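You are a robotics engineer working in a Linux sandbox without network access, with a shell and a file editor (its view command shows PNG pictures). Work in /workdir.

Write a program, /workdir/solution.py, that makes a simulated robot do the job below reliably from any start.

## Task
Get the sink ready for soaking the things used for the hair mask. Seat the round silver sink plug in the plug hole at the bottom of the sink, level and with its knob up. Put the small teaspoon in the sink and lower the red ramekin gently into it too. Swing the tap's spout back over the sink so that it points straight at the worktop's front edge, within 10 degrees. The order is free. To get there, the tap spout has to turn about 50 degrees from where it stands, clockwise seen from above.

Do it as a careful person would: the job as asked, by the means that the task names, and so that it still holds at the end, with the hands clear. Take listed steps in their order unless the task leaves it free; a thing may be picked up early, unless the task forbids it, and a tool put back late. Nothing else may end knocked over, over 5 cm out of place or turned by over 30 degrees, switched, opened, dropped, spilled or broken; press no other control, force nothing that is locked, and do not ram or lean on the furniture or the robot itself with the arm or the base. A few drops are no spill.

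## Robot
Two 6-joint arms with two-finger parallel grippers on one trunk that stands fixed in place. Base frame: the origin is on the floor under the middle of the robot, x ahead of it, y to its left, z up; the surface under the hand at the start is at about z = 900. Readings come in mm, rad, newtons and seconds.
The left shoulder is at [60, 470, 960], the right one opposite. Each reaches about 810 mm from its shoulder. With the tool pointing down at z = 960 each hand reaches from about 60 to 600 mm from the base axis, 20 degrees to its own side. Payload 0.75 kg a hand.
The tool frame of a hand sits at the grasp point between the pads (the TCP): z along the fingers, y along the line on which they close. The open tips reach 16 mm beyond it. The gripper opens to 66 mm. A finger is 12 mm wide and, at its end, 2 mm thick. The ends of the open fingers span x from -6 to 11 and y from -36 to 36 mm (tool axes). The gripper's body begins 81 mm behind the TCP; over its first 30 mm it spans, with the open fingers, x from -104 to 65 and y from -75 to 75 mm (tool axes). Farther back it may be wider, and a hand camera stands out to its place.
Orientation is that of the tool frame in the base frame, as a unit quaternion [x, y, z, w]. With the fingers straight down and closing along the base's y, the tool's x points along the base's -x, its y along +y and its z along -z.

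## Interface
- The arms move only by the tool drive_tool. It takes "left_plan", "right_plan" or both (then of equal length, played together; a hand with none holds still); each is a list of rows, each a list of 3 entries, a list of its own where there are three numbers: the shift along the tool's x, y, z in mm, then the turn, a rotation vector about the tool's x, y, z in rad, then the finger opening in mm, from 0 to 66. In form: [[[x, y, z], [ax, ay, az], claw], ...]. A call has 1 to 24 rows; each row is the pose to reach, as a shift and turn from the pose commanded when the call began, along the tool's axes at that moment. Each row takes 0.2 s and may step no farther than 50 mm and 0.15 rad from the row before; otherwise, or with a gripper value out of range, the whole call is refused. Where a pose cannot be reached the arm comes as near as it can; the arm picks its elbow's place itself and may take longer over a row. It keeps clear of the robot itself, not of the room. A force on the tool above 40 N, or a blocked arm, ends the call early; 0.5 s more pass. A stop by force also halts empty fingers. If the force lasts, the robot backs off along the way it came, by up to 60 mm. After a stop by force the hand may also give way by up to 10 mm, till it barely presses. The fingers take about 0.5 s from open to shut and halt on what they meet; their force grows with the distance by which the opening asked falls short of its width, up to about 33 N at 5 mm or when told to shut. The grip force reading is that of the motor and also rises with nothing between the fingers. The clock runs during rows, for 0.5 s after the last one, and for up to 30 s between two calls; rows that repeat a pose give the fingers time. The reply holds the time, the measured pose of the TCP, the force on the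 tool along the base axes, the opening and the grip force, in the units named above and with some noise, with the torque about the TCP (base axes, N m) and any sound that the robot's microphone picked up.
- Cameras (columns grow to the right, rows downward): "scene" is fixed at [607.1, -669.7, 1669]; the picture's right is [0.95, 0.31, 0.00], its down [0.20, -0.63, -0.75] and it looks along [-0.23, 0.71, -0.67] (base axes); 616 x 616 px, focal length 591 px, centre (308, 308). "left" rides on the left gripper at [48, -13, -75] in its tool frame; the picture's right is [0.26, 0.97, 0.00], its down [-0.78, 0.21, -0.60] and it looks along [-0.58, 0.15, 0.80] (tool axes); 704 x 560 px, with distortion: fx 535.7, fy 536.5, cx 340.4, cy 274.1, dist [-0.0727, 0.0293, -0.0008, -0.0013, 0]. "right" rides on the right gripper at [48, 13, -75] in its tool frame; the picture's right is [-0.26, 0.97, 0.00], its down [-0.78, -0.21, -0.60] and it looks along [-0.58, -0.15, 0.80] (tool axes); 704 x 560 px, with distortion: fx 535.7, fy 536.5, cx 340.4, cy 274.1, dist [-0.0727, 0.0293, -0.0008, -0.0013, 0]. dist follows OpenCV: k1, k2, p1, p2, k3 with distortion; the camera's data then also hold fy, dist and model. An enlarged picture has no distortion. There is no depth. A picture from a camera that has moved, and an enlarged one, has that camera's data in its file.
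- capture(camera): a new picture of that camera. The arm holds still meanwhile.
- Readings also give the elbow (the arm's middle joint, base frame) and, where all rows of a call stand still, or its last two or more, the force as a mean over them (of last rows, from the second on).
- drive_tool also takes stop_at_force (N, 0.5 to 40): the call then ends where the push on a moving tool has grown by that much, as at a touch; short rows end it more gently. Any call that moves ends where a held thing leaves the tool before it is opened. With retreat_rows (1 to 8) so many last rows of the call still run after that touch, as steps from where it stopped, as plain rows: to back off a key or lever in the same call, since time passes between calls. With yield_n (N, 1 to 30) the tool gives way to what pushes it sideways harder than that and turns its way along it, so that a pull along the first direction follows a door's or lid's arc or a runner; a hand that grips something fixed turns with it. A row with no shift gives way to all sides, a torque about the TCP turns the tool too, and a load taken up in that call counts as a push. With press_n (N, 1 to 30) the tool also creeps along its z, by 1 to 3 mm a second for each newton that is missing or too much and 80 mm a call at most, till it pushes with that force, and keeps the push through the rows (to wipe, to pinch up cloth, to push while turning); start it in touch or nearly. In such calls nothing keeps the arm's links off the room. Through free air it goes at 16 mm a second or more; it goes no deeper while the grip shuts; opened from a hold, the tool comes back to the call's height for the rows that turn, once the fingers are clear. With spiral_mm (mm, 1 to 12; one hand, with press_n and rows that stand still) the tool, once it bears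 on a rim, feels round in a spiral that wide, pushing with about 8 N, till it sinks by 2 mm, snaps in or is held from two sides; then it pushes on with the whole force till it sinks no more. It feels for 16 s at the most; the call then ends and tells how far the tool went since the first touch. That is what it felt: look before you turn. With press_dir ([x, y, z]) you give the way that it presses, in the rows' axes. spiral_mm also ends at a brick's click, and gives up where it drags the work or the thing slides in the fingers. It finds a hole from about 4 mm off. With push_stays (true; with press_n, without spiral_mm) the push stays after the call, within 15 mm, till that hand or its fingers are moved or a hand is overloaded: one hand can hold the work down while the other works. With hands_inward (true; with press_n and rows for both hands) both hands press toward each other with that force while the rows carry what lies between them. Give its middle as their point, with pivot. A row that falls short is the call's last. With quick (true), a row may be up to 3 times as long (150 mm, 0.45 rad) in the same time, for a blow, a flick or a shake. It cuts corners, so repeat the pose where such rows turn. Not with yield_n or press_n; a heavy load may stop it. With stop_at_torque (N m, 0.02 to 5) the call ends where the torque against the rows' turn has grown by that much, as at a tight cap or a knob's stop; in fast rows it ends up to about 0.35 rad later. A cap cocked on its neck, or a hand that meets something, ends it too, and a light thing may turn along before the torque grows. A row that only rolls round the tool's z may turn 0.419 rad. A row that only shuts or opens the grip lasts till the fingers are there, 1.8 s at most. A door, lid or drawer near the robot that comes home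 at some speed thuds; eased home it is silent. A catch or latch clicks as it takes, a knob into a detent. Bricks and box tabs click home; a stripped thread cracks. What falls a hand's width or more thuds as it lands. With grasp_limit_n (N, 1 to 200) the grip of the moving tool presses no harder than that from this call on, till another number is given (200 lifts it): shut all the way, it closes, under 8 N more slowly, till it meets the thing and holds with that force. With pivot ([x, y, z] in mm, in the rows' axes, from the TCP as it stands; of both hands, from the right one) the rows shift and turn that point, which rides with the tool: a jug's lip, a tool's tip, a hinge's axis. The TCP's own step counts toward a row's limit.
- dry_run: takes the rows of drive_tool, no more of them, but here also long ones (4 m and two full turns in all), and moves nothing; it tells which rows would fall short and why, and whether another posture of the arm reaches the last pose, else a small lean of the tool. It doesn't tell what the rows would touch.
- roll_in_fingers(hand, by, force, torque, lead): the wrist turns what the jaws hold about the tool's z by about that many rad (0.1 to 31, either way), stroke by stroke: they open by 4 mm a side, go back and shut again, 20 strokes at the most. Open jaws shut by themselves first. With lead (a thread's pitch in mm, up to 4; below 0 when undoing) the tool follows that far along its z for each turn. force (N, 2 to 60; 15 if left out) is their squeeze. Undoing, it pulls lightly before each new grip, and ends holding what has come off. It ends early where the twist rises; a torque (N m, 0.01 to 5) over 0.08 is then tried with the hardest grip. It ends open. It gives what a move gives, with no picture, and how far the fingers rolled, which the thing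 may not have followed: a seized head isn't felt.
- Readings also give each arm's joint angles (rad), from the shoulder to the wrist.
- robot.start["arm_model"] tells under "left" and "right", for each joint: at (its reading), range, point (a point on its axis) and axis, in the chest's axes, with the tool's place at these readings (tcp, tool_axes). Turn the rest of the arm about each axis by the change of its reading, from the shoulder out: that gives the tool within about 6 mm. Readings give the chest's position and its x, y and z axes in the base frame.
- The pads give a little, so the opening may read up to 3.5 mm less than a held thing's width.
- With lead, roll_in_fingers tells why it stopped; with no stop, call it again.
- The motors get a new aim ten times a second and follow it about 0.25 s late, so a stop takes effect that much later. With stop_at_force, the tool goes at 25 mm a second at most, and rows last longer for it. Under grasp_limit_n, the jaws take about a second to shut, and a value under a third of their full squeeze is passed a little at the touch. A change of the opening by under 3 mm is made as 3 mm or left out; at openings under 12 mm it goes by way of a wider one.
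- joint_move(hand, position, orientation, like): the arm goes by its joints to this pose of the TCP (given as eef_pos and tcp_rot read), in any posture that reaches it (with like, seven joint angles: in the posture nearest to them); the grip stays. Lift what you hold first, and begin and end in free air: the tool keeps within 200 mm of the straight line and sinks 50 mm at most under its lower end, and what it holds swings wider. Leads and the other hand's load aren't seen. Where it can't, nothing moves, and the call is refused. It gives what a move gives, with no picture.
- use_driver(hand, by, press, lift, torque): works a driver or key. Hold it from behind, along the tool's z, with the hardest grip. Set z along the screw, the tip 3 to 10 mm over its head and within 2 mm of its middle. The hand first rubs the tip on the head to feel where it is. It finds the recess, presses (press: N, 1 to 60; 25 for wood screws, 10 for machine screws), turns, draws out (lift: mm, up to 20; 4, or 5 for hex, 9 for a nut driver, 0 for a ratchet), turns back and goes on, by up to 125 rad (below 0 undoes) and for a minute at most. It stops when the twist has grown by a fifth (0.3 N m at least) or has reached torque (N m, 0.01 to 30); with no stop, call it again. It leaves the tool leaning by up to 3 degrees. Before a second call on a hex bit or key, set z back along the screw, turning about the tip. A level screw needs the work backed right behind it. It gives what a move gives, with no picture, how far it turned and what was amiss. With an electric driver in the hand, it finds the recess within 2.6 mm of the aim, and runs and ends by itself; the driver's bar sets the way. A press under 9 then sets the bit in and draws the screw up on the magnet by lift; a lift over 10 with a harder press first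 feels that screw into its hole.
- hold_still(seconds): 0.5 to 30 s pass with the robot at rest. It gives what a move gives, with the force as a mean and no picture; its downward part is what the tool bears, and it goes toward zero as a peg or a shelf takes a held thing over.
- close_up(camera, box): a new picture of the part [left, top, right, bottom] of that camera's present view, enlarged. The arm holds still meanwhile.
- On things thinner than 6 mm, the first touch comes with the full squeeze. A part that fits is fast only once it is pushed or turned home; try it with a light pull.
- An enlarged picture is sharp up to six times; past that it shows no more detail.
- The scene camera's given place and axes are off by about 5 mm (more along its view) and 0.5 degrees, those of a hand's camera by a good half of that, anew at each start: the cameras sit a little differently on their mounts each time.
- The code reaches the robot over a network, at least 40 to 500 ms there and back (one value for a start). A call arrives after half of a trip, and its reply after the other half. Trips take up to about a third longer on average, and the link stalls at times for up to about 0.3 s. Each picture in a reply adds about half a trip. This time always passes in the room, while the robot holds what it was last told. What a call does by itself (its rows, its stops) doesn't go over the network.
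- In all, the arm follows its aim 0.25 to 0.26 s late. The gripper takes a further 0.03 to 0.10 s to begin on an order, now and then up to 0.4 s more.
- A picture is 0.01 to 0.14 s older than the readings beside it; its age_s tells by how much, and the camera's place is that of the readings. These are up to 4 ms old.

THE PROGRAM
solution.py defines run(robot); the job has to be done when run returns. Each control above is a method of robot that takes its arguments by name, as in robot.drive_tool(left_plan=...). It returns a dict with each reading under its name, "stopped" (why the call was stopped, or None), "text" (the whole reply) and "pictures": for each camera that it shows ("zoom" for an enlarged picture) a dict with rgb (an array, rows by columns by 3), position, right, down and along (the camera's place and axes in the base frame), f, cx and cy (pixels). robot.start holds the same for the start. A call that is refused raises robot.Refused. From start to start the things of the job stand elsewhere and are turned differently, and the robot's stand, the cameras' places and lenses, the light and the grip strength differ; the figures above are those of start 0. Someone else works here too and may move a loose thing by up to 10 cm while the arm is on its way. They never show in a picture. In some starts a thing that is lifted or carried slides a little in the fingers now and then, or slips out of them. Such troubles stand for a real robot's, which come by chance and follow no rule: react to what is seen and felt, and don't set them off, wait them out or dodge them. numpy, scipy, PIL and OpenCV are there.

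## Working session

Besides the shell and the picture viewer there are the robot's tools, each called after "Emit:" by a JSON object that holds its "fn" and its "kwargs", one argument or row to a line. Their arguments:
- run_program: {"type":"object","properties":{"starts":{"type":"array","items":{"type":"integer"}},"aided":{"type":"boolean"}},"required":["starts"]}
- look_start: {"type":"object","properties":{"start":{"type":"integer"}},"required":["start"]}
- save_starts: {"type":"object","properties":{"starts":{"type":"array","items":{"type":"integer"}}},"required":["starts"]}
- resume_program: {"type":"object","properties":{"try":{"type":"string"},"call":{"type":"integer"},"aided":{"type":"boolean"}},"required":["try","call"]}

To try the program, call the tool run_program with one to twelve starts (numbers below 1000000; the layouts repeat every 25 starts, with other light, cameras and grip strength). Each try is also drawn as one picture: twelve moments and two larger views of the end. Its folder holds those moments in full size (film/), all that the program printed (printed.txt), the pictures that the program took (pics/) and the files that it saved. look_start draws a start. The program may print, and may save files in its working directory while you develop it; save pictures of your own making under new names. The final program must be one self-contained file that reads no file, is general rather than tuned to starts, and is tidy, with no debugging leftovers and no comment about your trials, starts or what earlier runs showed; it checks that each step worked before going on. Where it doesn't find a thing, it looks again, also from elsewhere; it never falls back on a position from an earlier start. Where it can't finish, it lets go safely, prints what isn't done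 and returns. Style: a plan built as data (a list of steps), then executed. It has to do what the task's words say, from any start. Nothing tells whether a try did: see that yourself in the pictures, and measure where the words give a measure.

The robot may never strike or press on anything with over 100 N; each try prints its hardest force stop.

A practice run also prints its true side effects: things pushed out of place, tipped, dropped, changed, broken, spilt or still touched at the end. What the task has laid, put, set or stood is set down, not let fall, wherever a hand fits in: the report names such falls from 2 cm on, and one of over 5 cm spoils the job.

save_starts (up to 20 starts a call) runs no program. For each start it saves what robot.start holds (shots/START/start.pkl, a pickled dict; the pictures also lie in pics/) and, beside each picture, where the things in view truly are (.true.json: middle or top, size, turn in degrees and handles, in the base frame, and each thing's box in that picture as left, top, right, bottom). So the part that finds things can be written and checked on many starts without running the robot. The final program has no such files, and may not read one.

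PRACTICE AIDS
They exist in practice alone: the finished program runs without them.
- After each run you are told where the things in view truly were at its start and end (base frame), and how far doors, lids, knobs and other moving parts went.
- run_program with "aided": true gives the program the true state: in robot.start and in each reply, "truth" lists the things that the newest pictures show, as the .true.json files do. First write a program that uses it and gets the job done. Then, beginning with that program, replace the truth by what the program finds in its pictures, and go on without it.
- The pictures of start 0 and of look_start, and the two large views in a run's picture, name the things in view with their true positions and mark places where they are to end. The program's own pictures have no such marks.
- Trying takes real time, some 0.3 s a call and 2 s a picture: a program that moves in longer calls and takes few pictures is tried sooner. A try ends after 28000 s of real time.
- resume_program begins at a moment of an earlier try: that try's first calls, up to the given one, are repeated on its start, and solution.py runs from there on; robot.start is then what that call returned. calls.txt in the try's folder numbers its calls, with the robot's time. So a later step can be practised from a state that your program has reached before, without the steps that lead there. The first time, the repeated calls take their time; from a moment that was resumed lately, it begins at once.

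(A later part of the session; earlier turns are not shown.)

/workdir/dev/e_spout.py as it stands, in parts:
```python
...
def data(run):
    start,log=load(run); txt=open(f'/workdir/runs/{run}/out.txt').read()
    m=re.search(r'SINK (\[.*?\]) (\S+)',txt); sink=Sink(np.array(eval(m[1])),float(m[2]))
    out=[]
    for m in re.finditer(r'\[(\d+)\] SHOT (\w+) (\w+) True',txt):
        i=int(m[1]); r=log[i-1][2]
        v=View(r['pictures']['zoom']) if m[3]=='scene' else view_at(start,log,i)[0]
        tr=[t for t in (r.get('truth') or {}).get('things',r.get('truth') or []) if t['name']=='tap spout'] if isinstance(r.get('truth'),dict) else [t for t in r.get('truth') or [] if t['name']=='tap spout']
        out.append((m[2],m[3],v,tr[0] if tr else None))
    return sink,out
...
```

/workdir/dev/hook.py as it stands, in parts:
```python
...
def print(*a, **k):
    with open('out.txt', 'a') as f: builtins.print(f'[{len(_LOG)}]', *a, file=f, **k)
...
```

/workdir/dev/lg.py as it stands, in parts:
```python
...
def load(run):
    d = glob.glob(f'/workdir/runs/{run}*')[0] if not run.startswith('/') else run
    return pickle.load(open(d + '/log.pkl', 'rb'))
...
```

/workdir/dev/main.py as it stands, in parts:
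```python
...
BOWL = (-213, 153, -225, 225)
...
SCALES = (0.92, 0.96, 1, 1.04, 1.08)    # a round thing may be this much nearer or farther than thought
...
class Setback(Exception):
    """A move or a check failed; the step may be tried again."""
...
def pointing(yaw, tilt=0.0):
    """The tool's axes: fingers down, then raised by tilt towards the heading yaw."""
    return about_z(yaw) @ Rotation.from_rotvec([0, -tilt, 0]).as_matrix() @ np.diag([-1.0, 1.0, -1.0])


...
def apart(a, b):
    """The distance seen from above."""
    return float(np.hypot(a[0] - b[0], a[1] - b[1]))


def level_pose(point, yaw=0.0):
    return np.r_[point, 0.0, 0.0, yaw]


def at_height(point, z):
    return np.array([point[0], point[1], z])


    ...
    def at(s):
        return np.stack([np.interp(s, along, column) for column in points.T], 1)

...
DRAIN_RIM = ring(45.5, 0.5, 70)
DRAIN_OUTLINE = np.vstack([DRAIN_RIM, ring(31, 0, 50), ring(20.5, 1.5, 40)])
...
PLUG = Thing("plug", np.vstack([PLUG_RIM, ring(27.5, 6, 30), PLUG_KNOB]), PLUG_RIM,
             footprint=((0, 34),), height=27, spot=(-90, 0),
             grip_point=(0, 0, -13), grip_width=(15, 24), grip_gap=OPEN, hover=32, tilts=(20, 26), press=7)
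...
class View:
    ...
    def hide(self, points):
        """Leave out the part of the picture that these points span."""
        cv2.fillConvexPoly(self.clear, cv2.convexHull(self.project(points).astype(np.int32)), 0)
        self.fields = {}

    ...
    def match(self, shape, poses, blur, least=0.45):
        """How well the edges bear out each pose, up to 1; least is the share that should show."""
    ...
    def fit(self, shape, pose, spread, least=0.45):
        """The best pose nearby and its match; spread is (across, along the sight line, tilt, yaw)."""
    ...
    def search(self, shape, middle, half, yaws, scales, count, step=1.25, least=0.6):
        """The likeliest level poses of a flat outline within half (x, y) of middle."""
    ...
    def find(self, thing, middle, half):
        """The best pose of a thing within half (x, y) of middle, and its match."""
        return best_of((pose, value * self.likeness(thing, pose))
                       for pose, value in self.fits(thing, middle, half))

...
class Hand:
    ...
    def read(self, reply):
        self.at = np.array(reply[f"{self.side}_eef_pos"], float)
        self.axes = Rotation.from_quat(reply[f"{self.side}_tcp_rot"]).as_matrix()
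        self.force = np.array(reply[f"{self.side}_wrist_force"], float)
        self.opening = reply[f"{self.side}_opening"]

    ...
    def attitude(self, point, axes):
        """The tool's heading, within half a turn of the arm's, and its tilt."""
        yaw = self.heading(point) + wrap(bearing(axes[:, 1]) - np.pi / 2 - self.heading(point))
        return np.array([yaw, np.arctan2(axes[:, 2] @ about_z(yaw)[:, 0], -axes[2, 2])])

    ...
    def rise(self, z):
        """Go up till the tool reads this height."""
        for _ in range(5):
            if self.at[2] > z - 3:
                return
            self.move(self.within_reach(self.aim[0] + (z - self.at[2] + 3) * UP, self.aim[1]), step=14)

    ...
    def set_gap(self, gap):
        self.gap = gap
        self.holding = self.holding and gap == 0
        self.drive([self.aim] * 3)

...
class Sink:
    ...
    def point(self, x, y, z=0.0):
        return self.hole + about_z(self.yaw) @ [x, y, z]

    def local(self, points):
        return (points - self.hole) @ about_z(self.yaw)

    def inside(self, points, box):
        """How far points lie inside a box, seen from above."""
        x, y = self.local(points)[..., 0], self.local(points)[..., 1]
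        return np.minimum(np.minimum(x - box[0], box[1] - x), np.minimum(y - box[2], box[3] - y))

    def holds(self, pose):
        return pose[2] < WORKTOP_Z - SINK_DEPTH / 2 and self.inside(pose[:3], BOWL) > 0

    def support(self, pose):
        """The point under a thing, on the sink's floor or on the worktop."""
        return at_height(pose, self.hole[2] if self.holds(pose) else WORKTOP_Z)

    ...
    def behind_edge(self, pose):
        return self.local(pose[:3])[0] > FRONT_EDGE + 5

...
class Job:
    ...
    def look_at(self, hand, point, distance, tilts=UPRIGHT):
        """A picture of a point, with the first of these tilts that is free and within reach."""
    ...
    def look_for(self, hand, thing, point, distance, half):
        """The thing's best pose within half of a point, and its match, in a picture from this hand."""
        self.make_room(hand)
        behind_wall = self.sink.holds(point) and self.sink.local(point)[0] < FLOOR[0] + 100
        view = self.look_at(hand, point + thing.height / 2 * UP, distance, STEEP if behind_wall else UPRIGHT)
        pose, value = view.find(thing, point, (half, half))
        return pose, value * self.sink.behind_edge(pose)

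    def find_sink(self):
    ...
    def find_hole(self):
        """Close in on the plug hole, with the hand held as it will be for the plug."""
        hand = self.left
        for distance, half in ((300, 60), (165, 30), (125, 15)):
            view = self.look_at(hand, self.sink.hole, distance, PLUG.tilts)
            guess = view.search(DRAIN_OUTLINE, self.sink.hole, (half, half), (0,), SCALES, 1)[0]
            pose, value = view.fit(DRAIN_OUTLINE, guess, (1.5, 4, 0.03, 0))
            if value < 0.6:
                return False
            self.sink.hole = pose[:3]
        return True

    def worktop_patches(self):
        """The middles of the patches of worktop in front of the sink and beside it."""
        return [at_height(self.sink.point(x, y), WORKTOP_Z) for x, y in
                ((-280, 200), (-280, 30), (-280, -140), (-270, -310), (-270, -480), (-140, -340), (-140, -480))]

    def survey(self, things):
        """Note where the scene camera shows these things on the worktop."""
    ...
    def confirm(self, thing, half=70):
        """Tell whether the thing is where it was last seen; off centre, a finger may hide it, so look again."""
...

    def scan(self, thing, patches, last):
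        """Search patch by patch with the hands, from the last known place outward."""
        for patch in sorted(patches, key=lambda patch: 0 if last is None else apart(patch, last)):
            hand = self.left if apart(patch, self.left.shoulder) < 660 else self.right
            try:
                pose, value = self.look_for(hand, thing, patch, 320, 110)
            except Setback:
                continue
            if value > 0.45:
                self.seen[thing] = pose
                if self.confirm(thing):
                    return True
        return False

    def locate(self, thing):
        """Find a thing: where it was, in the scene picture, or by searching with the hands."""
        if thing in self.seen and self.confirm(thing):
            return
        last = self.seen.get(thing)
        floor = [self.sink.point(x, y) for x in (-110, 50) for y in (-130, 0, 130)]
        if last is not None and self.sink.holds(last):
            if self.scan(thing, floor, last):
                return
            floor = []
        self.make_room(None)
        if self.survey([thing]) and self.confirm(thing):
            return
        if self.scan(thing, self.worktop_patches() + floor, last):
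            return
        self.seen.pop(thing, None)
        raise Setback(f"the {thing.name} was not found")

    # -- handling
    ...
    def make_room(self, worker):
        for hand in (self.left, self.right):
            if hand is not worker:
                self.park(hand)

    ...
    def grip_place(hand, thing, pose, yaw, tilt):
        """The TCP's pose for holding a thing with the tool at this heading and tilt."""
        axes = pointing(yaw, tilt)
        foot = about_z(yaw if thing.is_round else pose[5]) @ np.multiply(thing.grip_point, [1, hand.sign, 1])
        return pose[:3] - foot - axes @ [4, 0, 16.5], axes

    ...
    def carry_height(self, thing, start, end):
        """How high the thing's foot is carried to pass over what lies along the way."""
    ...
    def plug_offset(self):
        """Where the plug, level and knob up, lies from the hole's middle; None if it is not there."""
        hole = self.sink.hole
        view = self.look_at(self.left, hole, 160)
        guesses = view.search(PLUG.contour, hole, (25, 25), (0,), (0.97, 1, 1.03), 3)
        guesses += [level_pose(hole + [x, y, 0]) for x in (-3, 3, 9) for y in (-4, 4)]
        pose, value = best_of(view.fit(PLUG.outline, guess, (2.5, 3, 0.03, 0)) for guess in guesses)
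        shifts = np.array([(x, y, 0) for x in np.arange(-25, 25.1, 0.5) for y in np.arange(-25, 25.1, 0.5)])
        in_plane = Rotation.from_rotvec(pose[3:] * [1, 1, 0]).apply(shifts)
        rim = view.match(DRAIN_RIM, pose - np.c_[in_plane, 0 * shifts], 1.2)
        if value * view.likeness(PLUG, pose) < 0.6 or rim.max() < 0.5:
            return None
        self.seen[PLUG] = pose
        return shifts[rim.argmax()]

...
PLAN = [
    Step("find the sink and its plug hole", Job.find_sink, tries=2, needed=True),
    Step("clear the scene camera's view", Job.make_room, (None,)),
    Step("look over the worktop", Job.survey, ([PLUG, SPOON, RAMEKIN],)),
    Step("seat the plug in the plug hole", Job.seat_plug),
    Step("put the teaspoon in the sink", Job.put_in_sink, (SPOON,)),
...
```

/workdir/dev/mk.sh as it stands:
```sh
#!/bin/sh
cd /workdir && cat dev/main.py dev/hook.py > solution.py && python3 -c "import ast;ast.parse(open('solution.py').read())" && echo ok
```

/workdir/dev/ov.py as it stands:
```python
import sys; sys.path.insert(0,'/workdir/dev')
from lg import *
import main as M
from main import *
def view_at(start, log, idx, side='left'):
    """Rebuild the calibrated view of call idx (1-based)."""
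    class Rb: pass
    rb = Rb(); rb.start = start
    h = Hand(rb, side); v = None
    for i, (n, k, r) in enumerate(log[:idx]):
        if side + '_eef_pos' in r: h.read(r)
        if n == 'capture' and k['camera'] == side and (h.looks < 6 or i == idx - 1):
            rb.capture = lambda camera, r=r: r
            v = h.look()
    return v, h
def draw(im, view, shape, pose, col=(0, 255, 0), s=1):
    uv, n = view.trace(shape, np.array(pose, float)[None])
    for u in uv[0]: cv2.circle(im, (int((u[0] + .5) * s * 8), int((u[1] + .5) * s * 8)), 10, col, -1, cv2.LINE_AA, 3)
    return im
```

View /tmp/a.png

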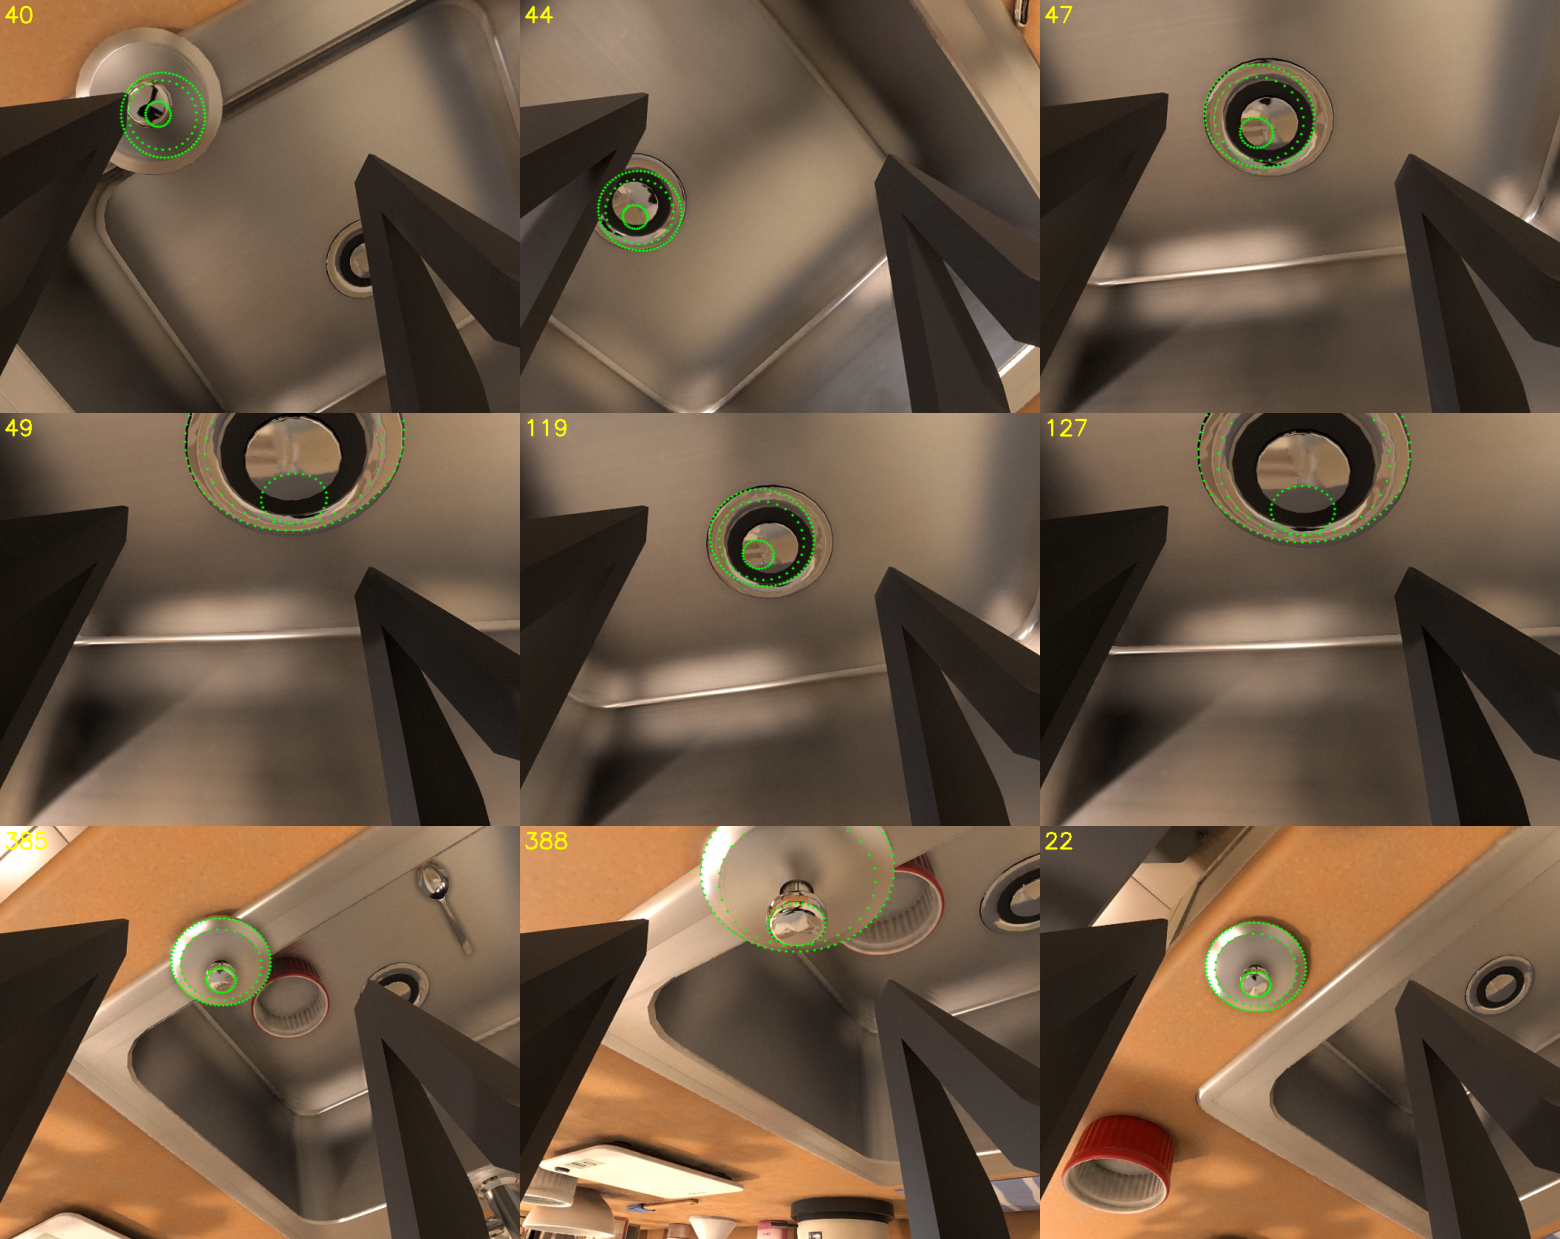

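```bash
cd /workdir && cat > /tmp/v1.py <<'EOF'
import sys,re,glob,os; sys.path.insert(0,'/workdir/dev')
from ov import *
from multiprocessing import Pool
cv2.setNumThreads(1)
def work(run):
    start,log=load(run); txt=open(f'{run}/out.txt').read(); res=[]
    m=re.findall(r'hole \[(.*?)\]',txt)[-1]; hole=np.array([float(x) for x in m.split()])[:3]
    for m in re.finditer(r'\[(\d+)\] (confirm|scan|seat) plug (.*)',txt):
        i=int(m[1])
        if log[i-1][0]!='capture': continue
        v,h=view_at(start,log,i,log[i-1][1]['camera'])
        if m[2]!='seat':
            p=np.array([float(x) for x in re.search(r'\[(.*?)\]',m[3])[1].split()])
            if p[2]>820: continue
        g=v.search(DRAIN_OUTLINE,hole,(30,30),(0,),SCALES,1)[0]; q,val=v.fit(DRAIN_OUTLINE,g,(1.5,4,.03,0))
        inner=float(v.match(DRAIN_OUTLINE[70:],q[None],2)[0])
        after=''
        if m[2]!='seat':
            mid=at_height(p,hole[2]); 
            if val>.7: v.hide(q[:3]+1.15*DRAIN_RIM[:,:3])
            after='%.2f'%v.find(PLUG,mid,(70,70))[1]
        res.append((os.path.basename(run),i,m[2],m[3],val,inner,after))
    return res
runs=[r for r in sorted(glob.glob('/workdir/runs/0*')) if int(os.path.basename(r)[:3]) in (17,18,21,22,24,25)]
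with Pool(2) as P: R_=sum(P.map(work,runs,1),[])
seated=[r for r in R_ if r[2]=='seat' and not r[3].startswith('None')]
print('seated',len(seated),np.percentile([r[4] for r in seated],[0,50,90,100]).round(2),'inner',np.percentile([r[5] for r in seated],[0,50,90,100]).round(2))
for r in R_:
    if r not in seated: print(r[0],r[1],r[2],r[3][:24],r[3][-4:],'| drain %.2f inner %.2f'%r[4:6],r[6])
EOF
time OMP_NUM_THREADS=1 OPENBLAS_NUM_THREADS=1 python3 /tmp/v1.py
```

```text
seated 97 [0.43 0.56 0.6  0.96] inner [0.1  0.27 0.46 0.96]
017_start11 170 confirm [573.19 269.91 729.09  - 0.87 | drain 0.61 inner 0.36 0.87
017_start14 184 confirm [579.39 329.03 726.42    0.88 | drain 0.59 inner 0.29 0.88
017_start15 183 confirm [581.82 277.54 728.1     0.81 | drain 0.57 inner 0.27 0.81
021_start1 41 confirm [414.45 210.66 728.24    0.87 | drain 0.98 inner 0.95 0.87
021_start1 45 confirm [413.98 210.75 728.05    0.87 | drain 0.88 inner 0.83 0.87
021_start1 49 confirm [414.05 210.79 728.48    0.88 | drain 0.93 inner 0.90 0.88
021_start1 53 confirm [414.07 210.78 728.1     0.86 | drain 0.95 inner 0.90 0.86
021_start1 57 confirm [414.05 210.6  728.14    0.88 | drain 0.95 inner 0.91 0.88
021_start1 215 confirm [560.24 275.76 753.59    0.62 | drain 0.97 inner 0.96 0.07
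021_start1 238 confirm [562.88 288.02 752.55  - 0.65 | drain 0.97 inner 0.97 0.06
021_start12 45 confirm [454.09 242.36 728.21    0.84 | drain 0.96 inner 0.95 0.84
021_start4 41 confirm [474.47 174.18 725.15  - 0.83 | drain 0.95 inner 0.96 0.83
021_start8 44 confirm [504.44 279.51 722.96    0.92 | drain 0.97 inner 0.95 0.92
022_start1 42 confirm [427.22 211.31 727.4     0.84 | drain 0.98 inner 0.98 0.84
022_start22 43 confirm [425.92 270.18 728.39    0.82 | drain 0.92 inner 0.96 0.82
022_start22 86 confirm [457.18 283.77 728.57    0.86 | drain 0.95 inner 0.96 0.86
022_start3 45 confirm [467.16 228.14 722.64    0.82 | drain 0.97 inner 0.96 0.82
022_start3 93 confirm [517.8  331.46 722.7     0.88 | drain 0.97 inner 0.96 0.88
025_start41 40 confirm [339.52 158.27 764.91    0.28 | drain 0.96 inner 0.95 0.28
025_start41 42 scan [549.25 249.98 760.86  - 0.38 | drain 0.97 inner 0.78 0.01
025_start41 44 scan [568.33 272.07 762.89    0.64 | drain 0.98 inner 0.97 0.02
025_start41 47 confirm [557.52 267.63 757.57  - 0.61 | drain 0.98 inner 0.97 0.02
025_start41 65 confirm [587.22 268.09 708.01  - 0.49 | drain 0.97 inner 0.97 0.08
025_start41 67 confirm [561.8  279.63 756.24  - 0.59 | drain 0.98 inner 0.97 0.04
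025_start41 69 scan [575.56 256.49 725.34  - 0.58 | drain 0.98 inner 0.97 0.08
025_start41 71 confirm [559.65 265.05 757.49  - 0.55 | drain 0.97 inner 0.96 0.03
025_start41 74 scan [567.92 272.4  762.28    0.66 | drain 0.98 inner 0.97 0.02
025_start41 77 confirm [557.69 267.65 757.82  - 0.62 | drain 0.98 inner 0.97 0.03
025_start41 93 confirm [562.43 269.33 753.16  - 0.47 | drain 0.97 inner 0.96 0.09
025_start41 96 scan [567.41 272.18 760.57    0.62 | drain 0.97 inner 0.96 0.02
025_start41 99 confirm [560.65 280.08 754.55  - 0.59 | drain 0.98 inner 0.97 0.05
025_start41 101 scan [574.01 258.13 730.71  - 0.58 | drain 0.98 inner 0.97 0.07
025_start41 103 confirm [558.31 278.95 758.35    0.61 | drain 0.98 inner 0.97 0.04
025_start41 105 confirm [556.3  269.48 755.66  - 0.53 | drain 0.98 inner 0.97 0.01
025_start41 108 scan [402.56 449.53 699.    - 0.11 | drain 0.63 inner 0.46 0.11
025_start41 110 scan [662.86 443.4  757.6   - 0.25 | drain 0.98 inner 0.98 0.24
025_start41 112 scan [545.34 250.24 764.94  - 0.47 | drain 0.97 inner 0.95 0.01
025_start41 115 confirm [554.69 266.71 752.02    0.52 | drain 0.97 inner 0.96 0.05
025_start41 117 scan [554.95 260.19 756.5   - 0.50 | drain 0.97 inner 0.97 0.01
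025_start41 119 confirm [556.41 267.62 751.12    0.72 | drain 0.98 inner 0.97 0.02
025_start41 136 confirm [561.97 282.87 755.27    0.45 | drain 0.98 inner 0.97 0.07
025_start41 138 scan [557.22 267.26 766.62    0.59 | drain 0.98 inner 0.96 0.02
025_start41 140 confirm [558.33 279.73 755.48  - 0.48 | drain 0.98 inner 0.97 0.06
025_start41 143 scan [567.54 272.14 762.18    0.67 | drain 0.98 inner 0.97 0.02
025_start41 146 confirm [557.78 267.74 757.48  - 0.64 | drain 0.98 inner 0.98 0.02
025_start41 167 confirm [587.34 268.13 709.28  - 0.44 | drain 0.97 inner 0.97 0.08
025_start41 169 scan [575.78 256.67 726.57  - 0.57 | drain 0.98 inner 0.97 0.04
025_start41 171 confirm [560.1  265.19 757.59    0.54 | drain 0.97 inner 0.96 0.04
025_start41 174 scan [568.02 271.67 764.63    0.69 | drain 0.98 inner 0.97 0.03
025_start41 177 confirm [557.09 267.81 757.62  - 0.62 | drain 0.98 inner 0.97 0.02
025_start41 345 seat None [553.38 285.44 755. .  ] | drain 0.96 inner 0.96 
025_start41 349 confirm [587.59 266.58 706.68  - 0.45 | drain 0.97 inner 0.96 0.06
025_start41 351 scan [557.53 267.82 764.94    0.56 | drain 0.98 inner 0.97 0.09
025_start41 353 confirm [558.22 280.53 755.9   - 0.52 | drain 0.98 inner 0.97 0.06
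025_start41 356 scan [564.21 271.23 763.04  - 0.53 | drain 0.97 inner 0.95 0.07
025_start41 359 confirm [559.65 279.57 754.4   - 0.59 | drain 0.97 inner 0.97 0.07
025_start41 362 scan [663.69 442.69 756.94  - 0.23 | drain 0.96 inner 0.96 0.24
025_start41 364 scan [456.76 328.35 696.71  - 0.15 | drain 0.43 inner 0.22 0.16
025_start41 367 scan [554.19 259.69 758.13  - 0.50 | drain 0.98 inner 0.97 0.05
025_start41 371 confirm [554.35 278.63 757.86  - 0.52 | drain 0.97 inner 0.96 0.05
025_start41 374 scan [552.03 250.7  760.39  - 0.41 | drain 0.98 inner 0.96 0.07
025_start41 403 seat None [527.7  262.09 732. .39] | drain 0.97 inner 0.96 
025_start41 407 confirm [557.37 267.11 757.47    0.43 | drain 0.97 inner 0.96 0.06
025_start41 410 scan [566.67 271.05 765.29    0.66 | drain 0.96 inner 0.95 0.07
025_start41 413 confirm [559.59 280.33 756.68  - 0.55 | drain 0.98 inner 0.97 0.06
025_start41 415 scan [584.49 257.69 708.76    0.57 | drain 0.97 inner 0.95 0.08
025_start41 417 confirm [560.05 278.24 757.41  - 0.55 | drain 0.98 inner 0.97 0.05
025_start41 419 confirm [563.03 268.6  755.65  - 0.50 | drain 0.97 inner 0.97 0.06
025_start41 422 scan [557.39 257.94 744.31  - 0.44 | drain 0.97 inner 0.95 0.07
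025_start41 425 scan [553.61 259.3  758.13  - 0.52 | drain 0.96 inner 0.95 0.05
025_start41 429 confirm [556.04 267.35 752.07    0.69 | drain 0.97 inner 0.97 0.06
real	1m57.473s
user	2m48.544s
sys	0m13.189s
```

```bash
cd /workdir && grep -h "seat plug" runs/021_start1/out.txt | cut -c1-120; python3 dev/lg.py 025_start41 pics 3 520 403 407 410 415 422 425
```

```text
[213] seat plug [-5. -3.  0.] [569.88 275.33 734.08   0.05  -0.02  -0.  ]
[236] seat plug [-5. -3.  0.] [570.13 275.1  733.7    0.06  -0.04  -0.  ]
```

View /tmp/a.png

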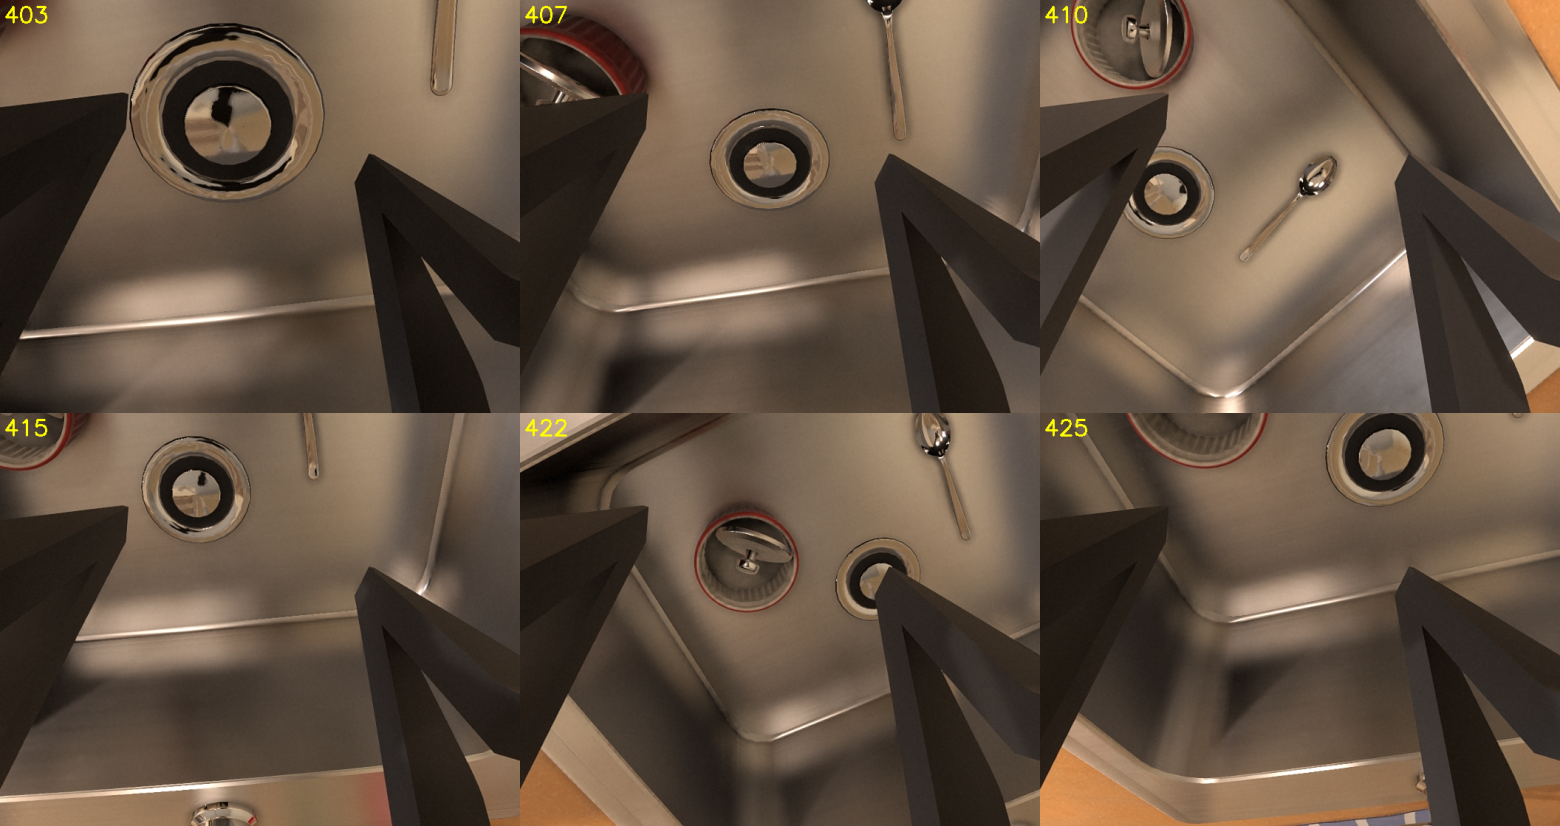

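```bash
cd /workdir && python3 - <<'EOF'
p='dev/main.py'; s=open(p).read()
def rep(a,b):
    global s
    assert s.count(a)==1,a
    s=s.replace(a,b)
rep('''        pose, value = view.find(thing, point, (half, half))
        return pose, value * self.sink.behind_edge(pose)
''','''        if thing is PLUG and self.sink.holds(point):
            self.hide_empty_hole(view)
        pose, value = view.find(thing, point, (half, half))
        return pose, value * self.sink.behind_edge(pose)

    def fit_hole(self, view, half):
        """The pose of the empty plug hole within half of where it should be, and its match."""
        guess = view.search(DRAIN_OUTLINE, self.sink.hole, (half, half), (0,), SCALES, 1)[0]
        return view.fit(DRAIN_OUTLINE, guess, (1.5, 4, 0.03, 0))

    def hide_empty_hole(self, view):
        """Leave the plug hole out of a picture while it is empty, since its rings pass for the plug."""
        pose, value = self.fit_hole(view, 30)
        if value > 0.75:
            view.hide(pose[:3] + 1.15 * DRAIN_RIM[:, :3])
''')
rep('''        hand = self.left
        for distance, half in ((300, 60), (165, 30), (125, 15)):
            view = self.look_at(hand, self.sink.hole, distance, PLUG.tilts)
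            guess = view.search(DRAIN_OUTLINE, self.sink.hole, (half, half), (0,), SCALES, 1)[0]
            pose, value = view.fit(DRAIN_OUTLINE, guess, (1.5, 4, 0.03, 0))
''','''        for distance, half in ((300, 60), (165, 30), (125, 15)):
            pose, value = self.fit_hole(self.look_at(self.left, self.sink.hole, distance, PLUG.tilts), half)
''')
rep('''        view = self.look_at(self.left, hole, 160)
''','''        view = self.look_at(self.left, hole, 160)
        self.hide_empty_hole(view)
''')
rep('''        """Find a thing: where it was, in the scene picture, or by searching with the hands."""
        if thing in self.seen and self.confirm(thing):
            return
        last = self.seen.get(thing)
        floor = [self.sink.point(x, y) for x in (-110, 50) for y in (-130, 0, 130)]
        if last is not None and self.sink.holds(last):
            if self.scan(thing, floor, last):
                return
            floor = []
        self.make_room(None)
        if self.survey([thing]) and self.confirm(thing):
            return
        if self.scan(thing, self.worktop_patches() + floor, last):
            return
        self.seen.pop(thing, None)
        raise Setback(f"the {thing.name} was not found")
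''','''        """Find a thing: where it was, unless it fell; in the scene picture; by searching with the hands."""
        last = self.seen.get(thing)
        if last is not None and thing not in self.strays and self.confirm(thing):
            return
        self.make_room(None)
        if self.survey([thing]) and self.confirm(thing):
            return
        patches = self.worktop_patches() + [self.sink.point(x, y) for x in (-110, 50) for y in (-130, 0, 130)]
        if last is not None:
            patches = [self.sink.support(last)] + sorted(patches, key=lambda patch: apart(patch, last))
        if not self.scan(thing, patches):
            self.seen.pop(thing, None)
            raise Setback(f"the {thing.name} was not found")
''')
rep('''    def scan(self, thing, patches, last):
        """Search patch by patch with the hands, from the last known place outward."""
        for patch in sorted(patches, key=lambda patch: 0 if last is None else apart(patch, last)):
''','''    def scan(self, thing, patches):
        """Search patch by patch with the hands."""
        for patch in patches:
''')
open(p,'w').write(s)
EOF
cat dev/t_drop.py; sed -n '/def look_for/,/def find_sink/p' dev/main.py
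```

```text
_carry = Job.carry
_done = set()
def _dropping(self, hold, target, yaw):
    hand, thing, start = hold.hand, hold.thing, self.seen[hold.thing]
    if thing in _done or hand.side == 'right': return _carry(self, hold, target, yaw)
    _done.add(thing)
    rng = np.random.default_rng(int(hand.at[0] * 1000))
    place, axes = self.grip_place(hand, thing, level_pose(target, yaw + hold.twist), yaw, hold.tilt)
    hand.rise(self.carry_height(thing, start, target) + place[2] - target[2])
    f = rng.uniform(0.35, 1.0)
    a0 = hand.attitude(*hand.aim); a1 = hand.attitude(place, axes)
    p = hand.aim[0] + f * (at_height(place, hand.aim[0][2]) - hand.aim[0]); ax = pointing(*(a0 + f * (a1 - a0)))
    hand.move(hand.within_reach(p, ax), ax, step=26)
    print('Error: DROP', thing.name, round(f, 2), self.sink.local(hand.at).round())
    hand.set_gap(hand.opening + 4); hand.set_gap(hand.opening + 4)
    hand.set_gap(0.0); hand.holding = False
    raise Setback('dropped')
Job.carry = _dropping
    def look_for(self, hand, thing, point, distance, half):
        """The thing's best pose within half of a point, and its match, in a picture from this hand."""
        self.make_room(hand)
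        behind_wall = self.sink.holds(point) and self.sink.local(point)[0] < FLOOR[0] + 100
        view = self.look_at(hand, point + thing.height / 2 * UP, distance, STEEP if behind_wall else UPRIGHT)
        if thing is PLUG and self.sink.holds(point):
            self.hide_empty_hole(view)
        pose, value = view.find(thing, point, (half, half))
        return pose, value * self.sink.behind_edge(pose)

    def fit_hole(self, view, half):
        """The pose of the empty plug hole within half of where it should be, and its match."""
        guess = view.search(DRAIN_OUTLINE, self.sink.hole, (half, half), (0,), SCALES, 1)[0]
        return view.fit(DRAIN_OUTLINE, guess, (1.5, 4, 0.03, 0))

    def hide_empty_hole(self, view):
        """Leave the plug hole out of a picture while it is empty, since its rings pass for the plug."""
        pose, value = self.fit_hole(view, 30)
        if value > 0.75:
            view.hide(pose[:3] + 1.15 * DRAIN_RIM[:, :3])

    def find_sink(self):
```

```bash
cd /workdir && cp dev/main.py dev/main_v26.py && cat > dev/t_drop2.py <<'EOF'

_carry = Job.carry
_done = set()
def _dropping(self, hold, target, yaw):
    hand, thing, start = hold.hand, hold.thing, self.seen[hold.thing]
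    if thing in _done or hand.side == 'right': return _carry(self, hold, target, yaw)
    _done.add(thing)
    rng = np.random.default_rng(int(hand.at[0] * 1000))
    place, axes = self.grip_place(hand, thing, level_pose(target, yaw + hold.twist), yaw, hold.tilt)
    hand.rise(self.carry_height(thing, start, target) + place[2] - target[2])
    want = rng.uniform(*_BAND)
    origin, ax0 = hand.aim; a0 = hand.attitude(*hand.aim); a1 = hand.attitude(place, axes)
    end = at_height(place, origin[2]); n = int(1.5 * np.linalg.norm(end - origin) / 26) + 1
    sh = np.linspace(0, 1, n + 1)[1:]; sh = sh * sh * (3 - 2 * sh)
    poses = [(origin + s * (end - origin), pointing(*(a0 + s * (a1 - a0)))) for s in sh]
    k = int(np.argmax([self.sink.inside(p, BOWL) > want for p, a in poses]))
    poses = poses[:k + 2]; gap = hand.opening + 8
    rows = [[((p - origin) @ ax0).tolist(), Rotation.from_matrix(ax0.T @ a).as_rotvec().tolist(), 0.0 if i < k else gap] for i, (p, a) in enumerate(poses)]
    hand.read(self.robot.drive_tool(left_plan=rows)); hand.aim = poses[-1]
    print('Error: DROP', thing.name, round(want), self.sink.local(poses[k][0]).round())
    hand.set_gap(0.0); hand.holding = False
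    raise Setback('dropped')
Job.carry = _dropping
_BAND = (-25, 30)
PLAN[:] = PLAN[:4] + PLAN[-1:]
EOF
cat dev/main.py dev/hook.py dev/t_drop2.py > solution.py
```

```text
(no output)
```

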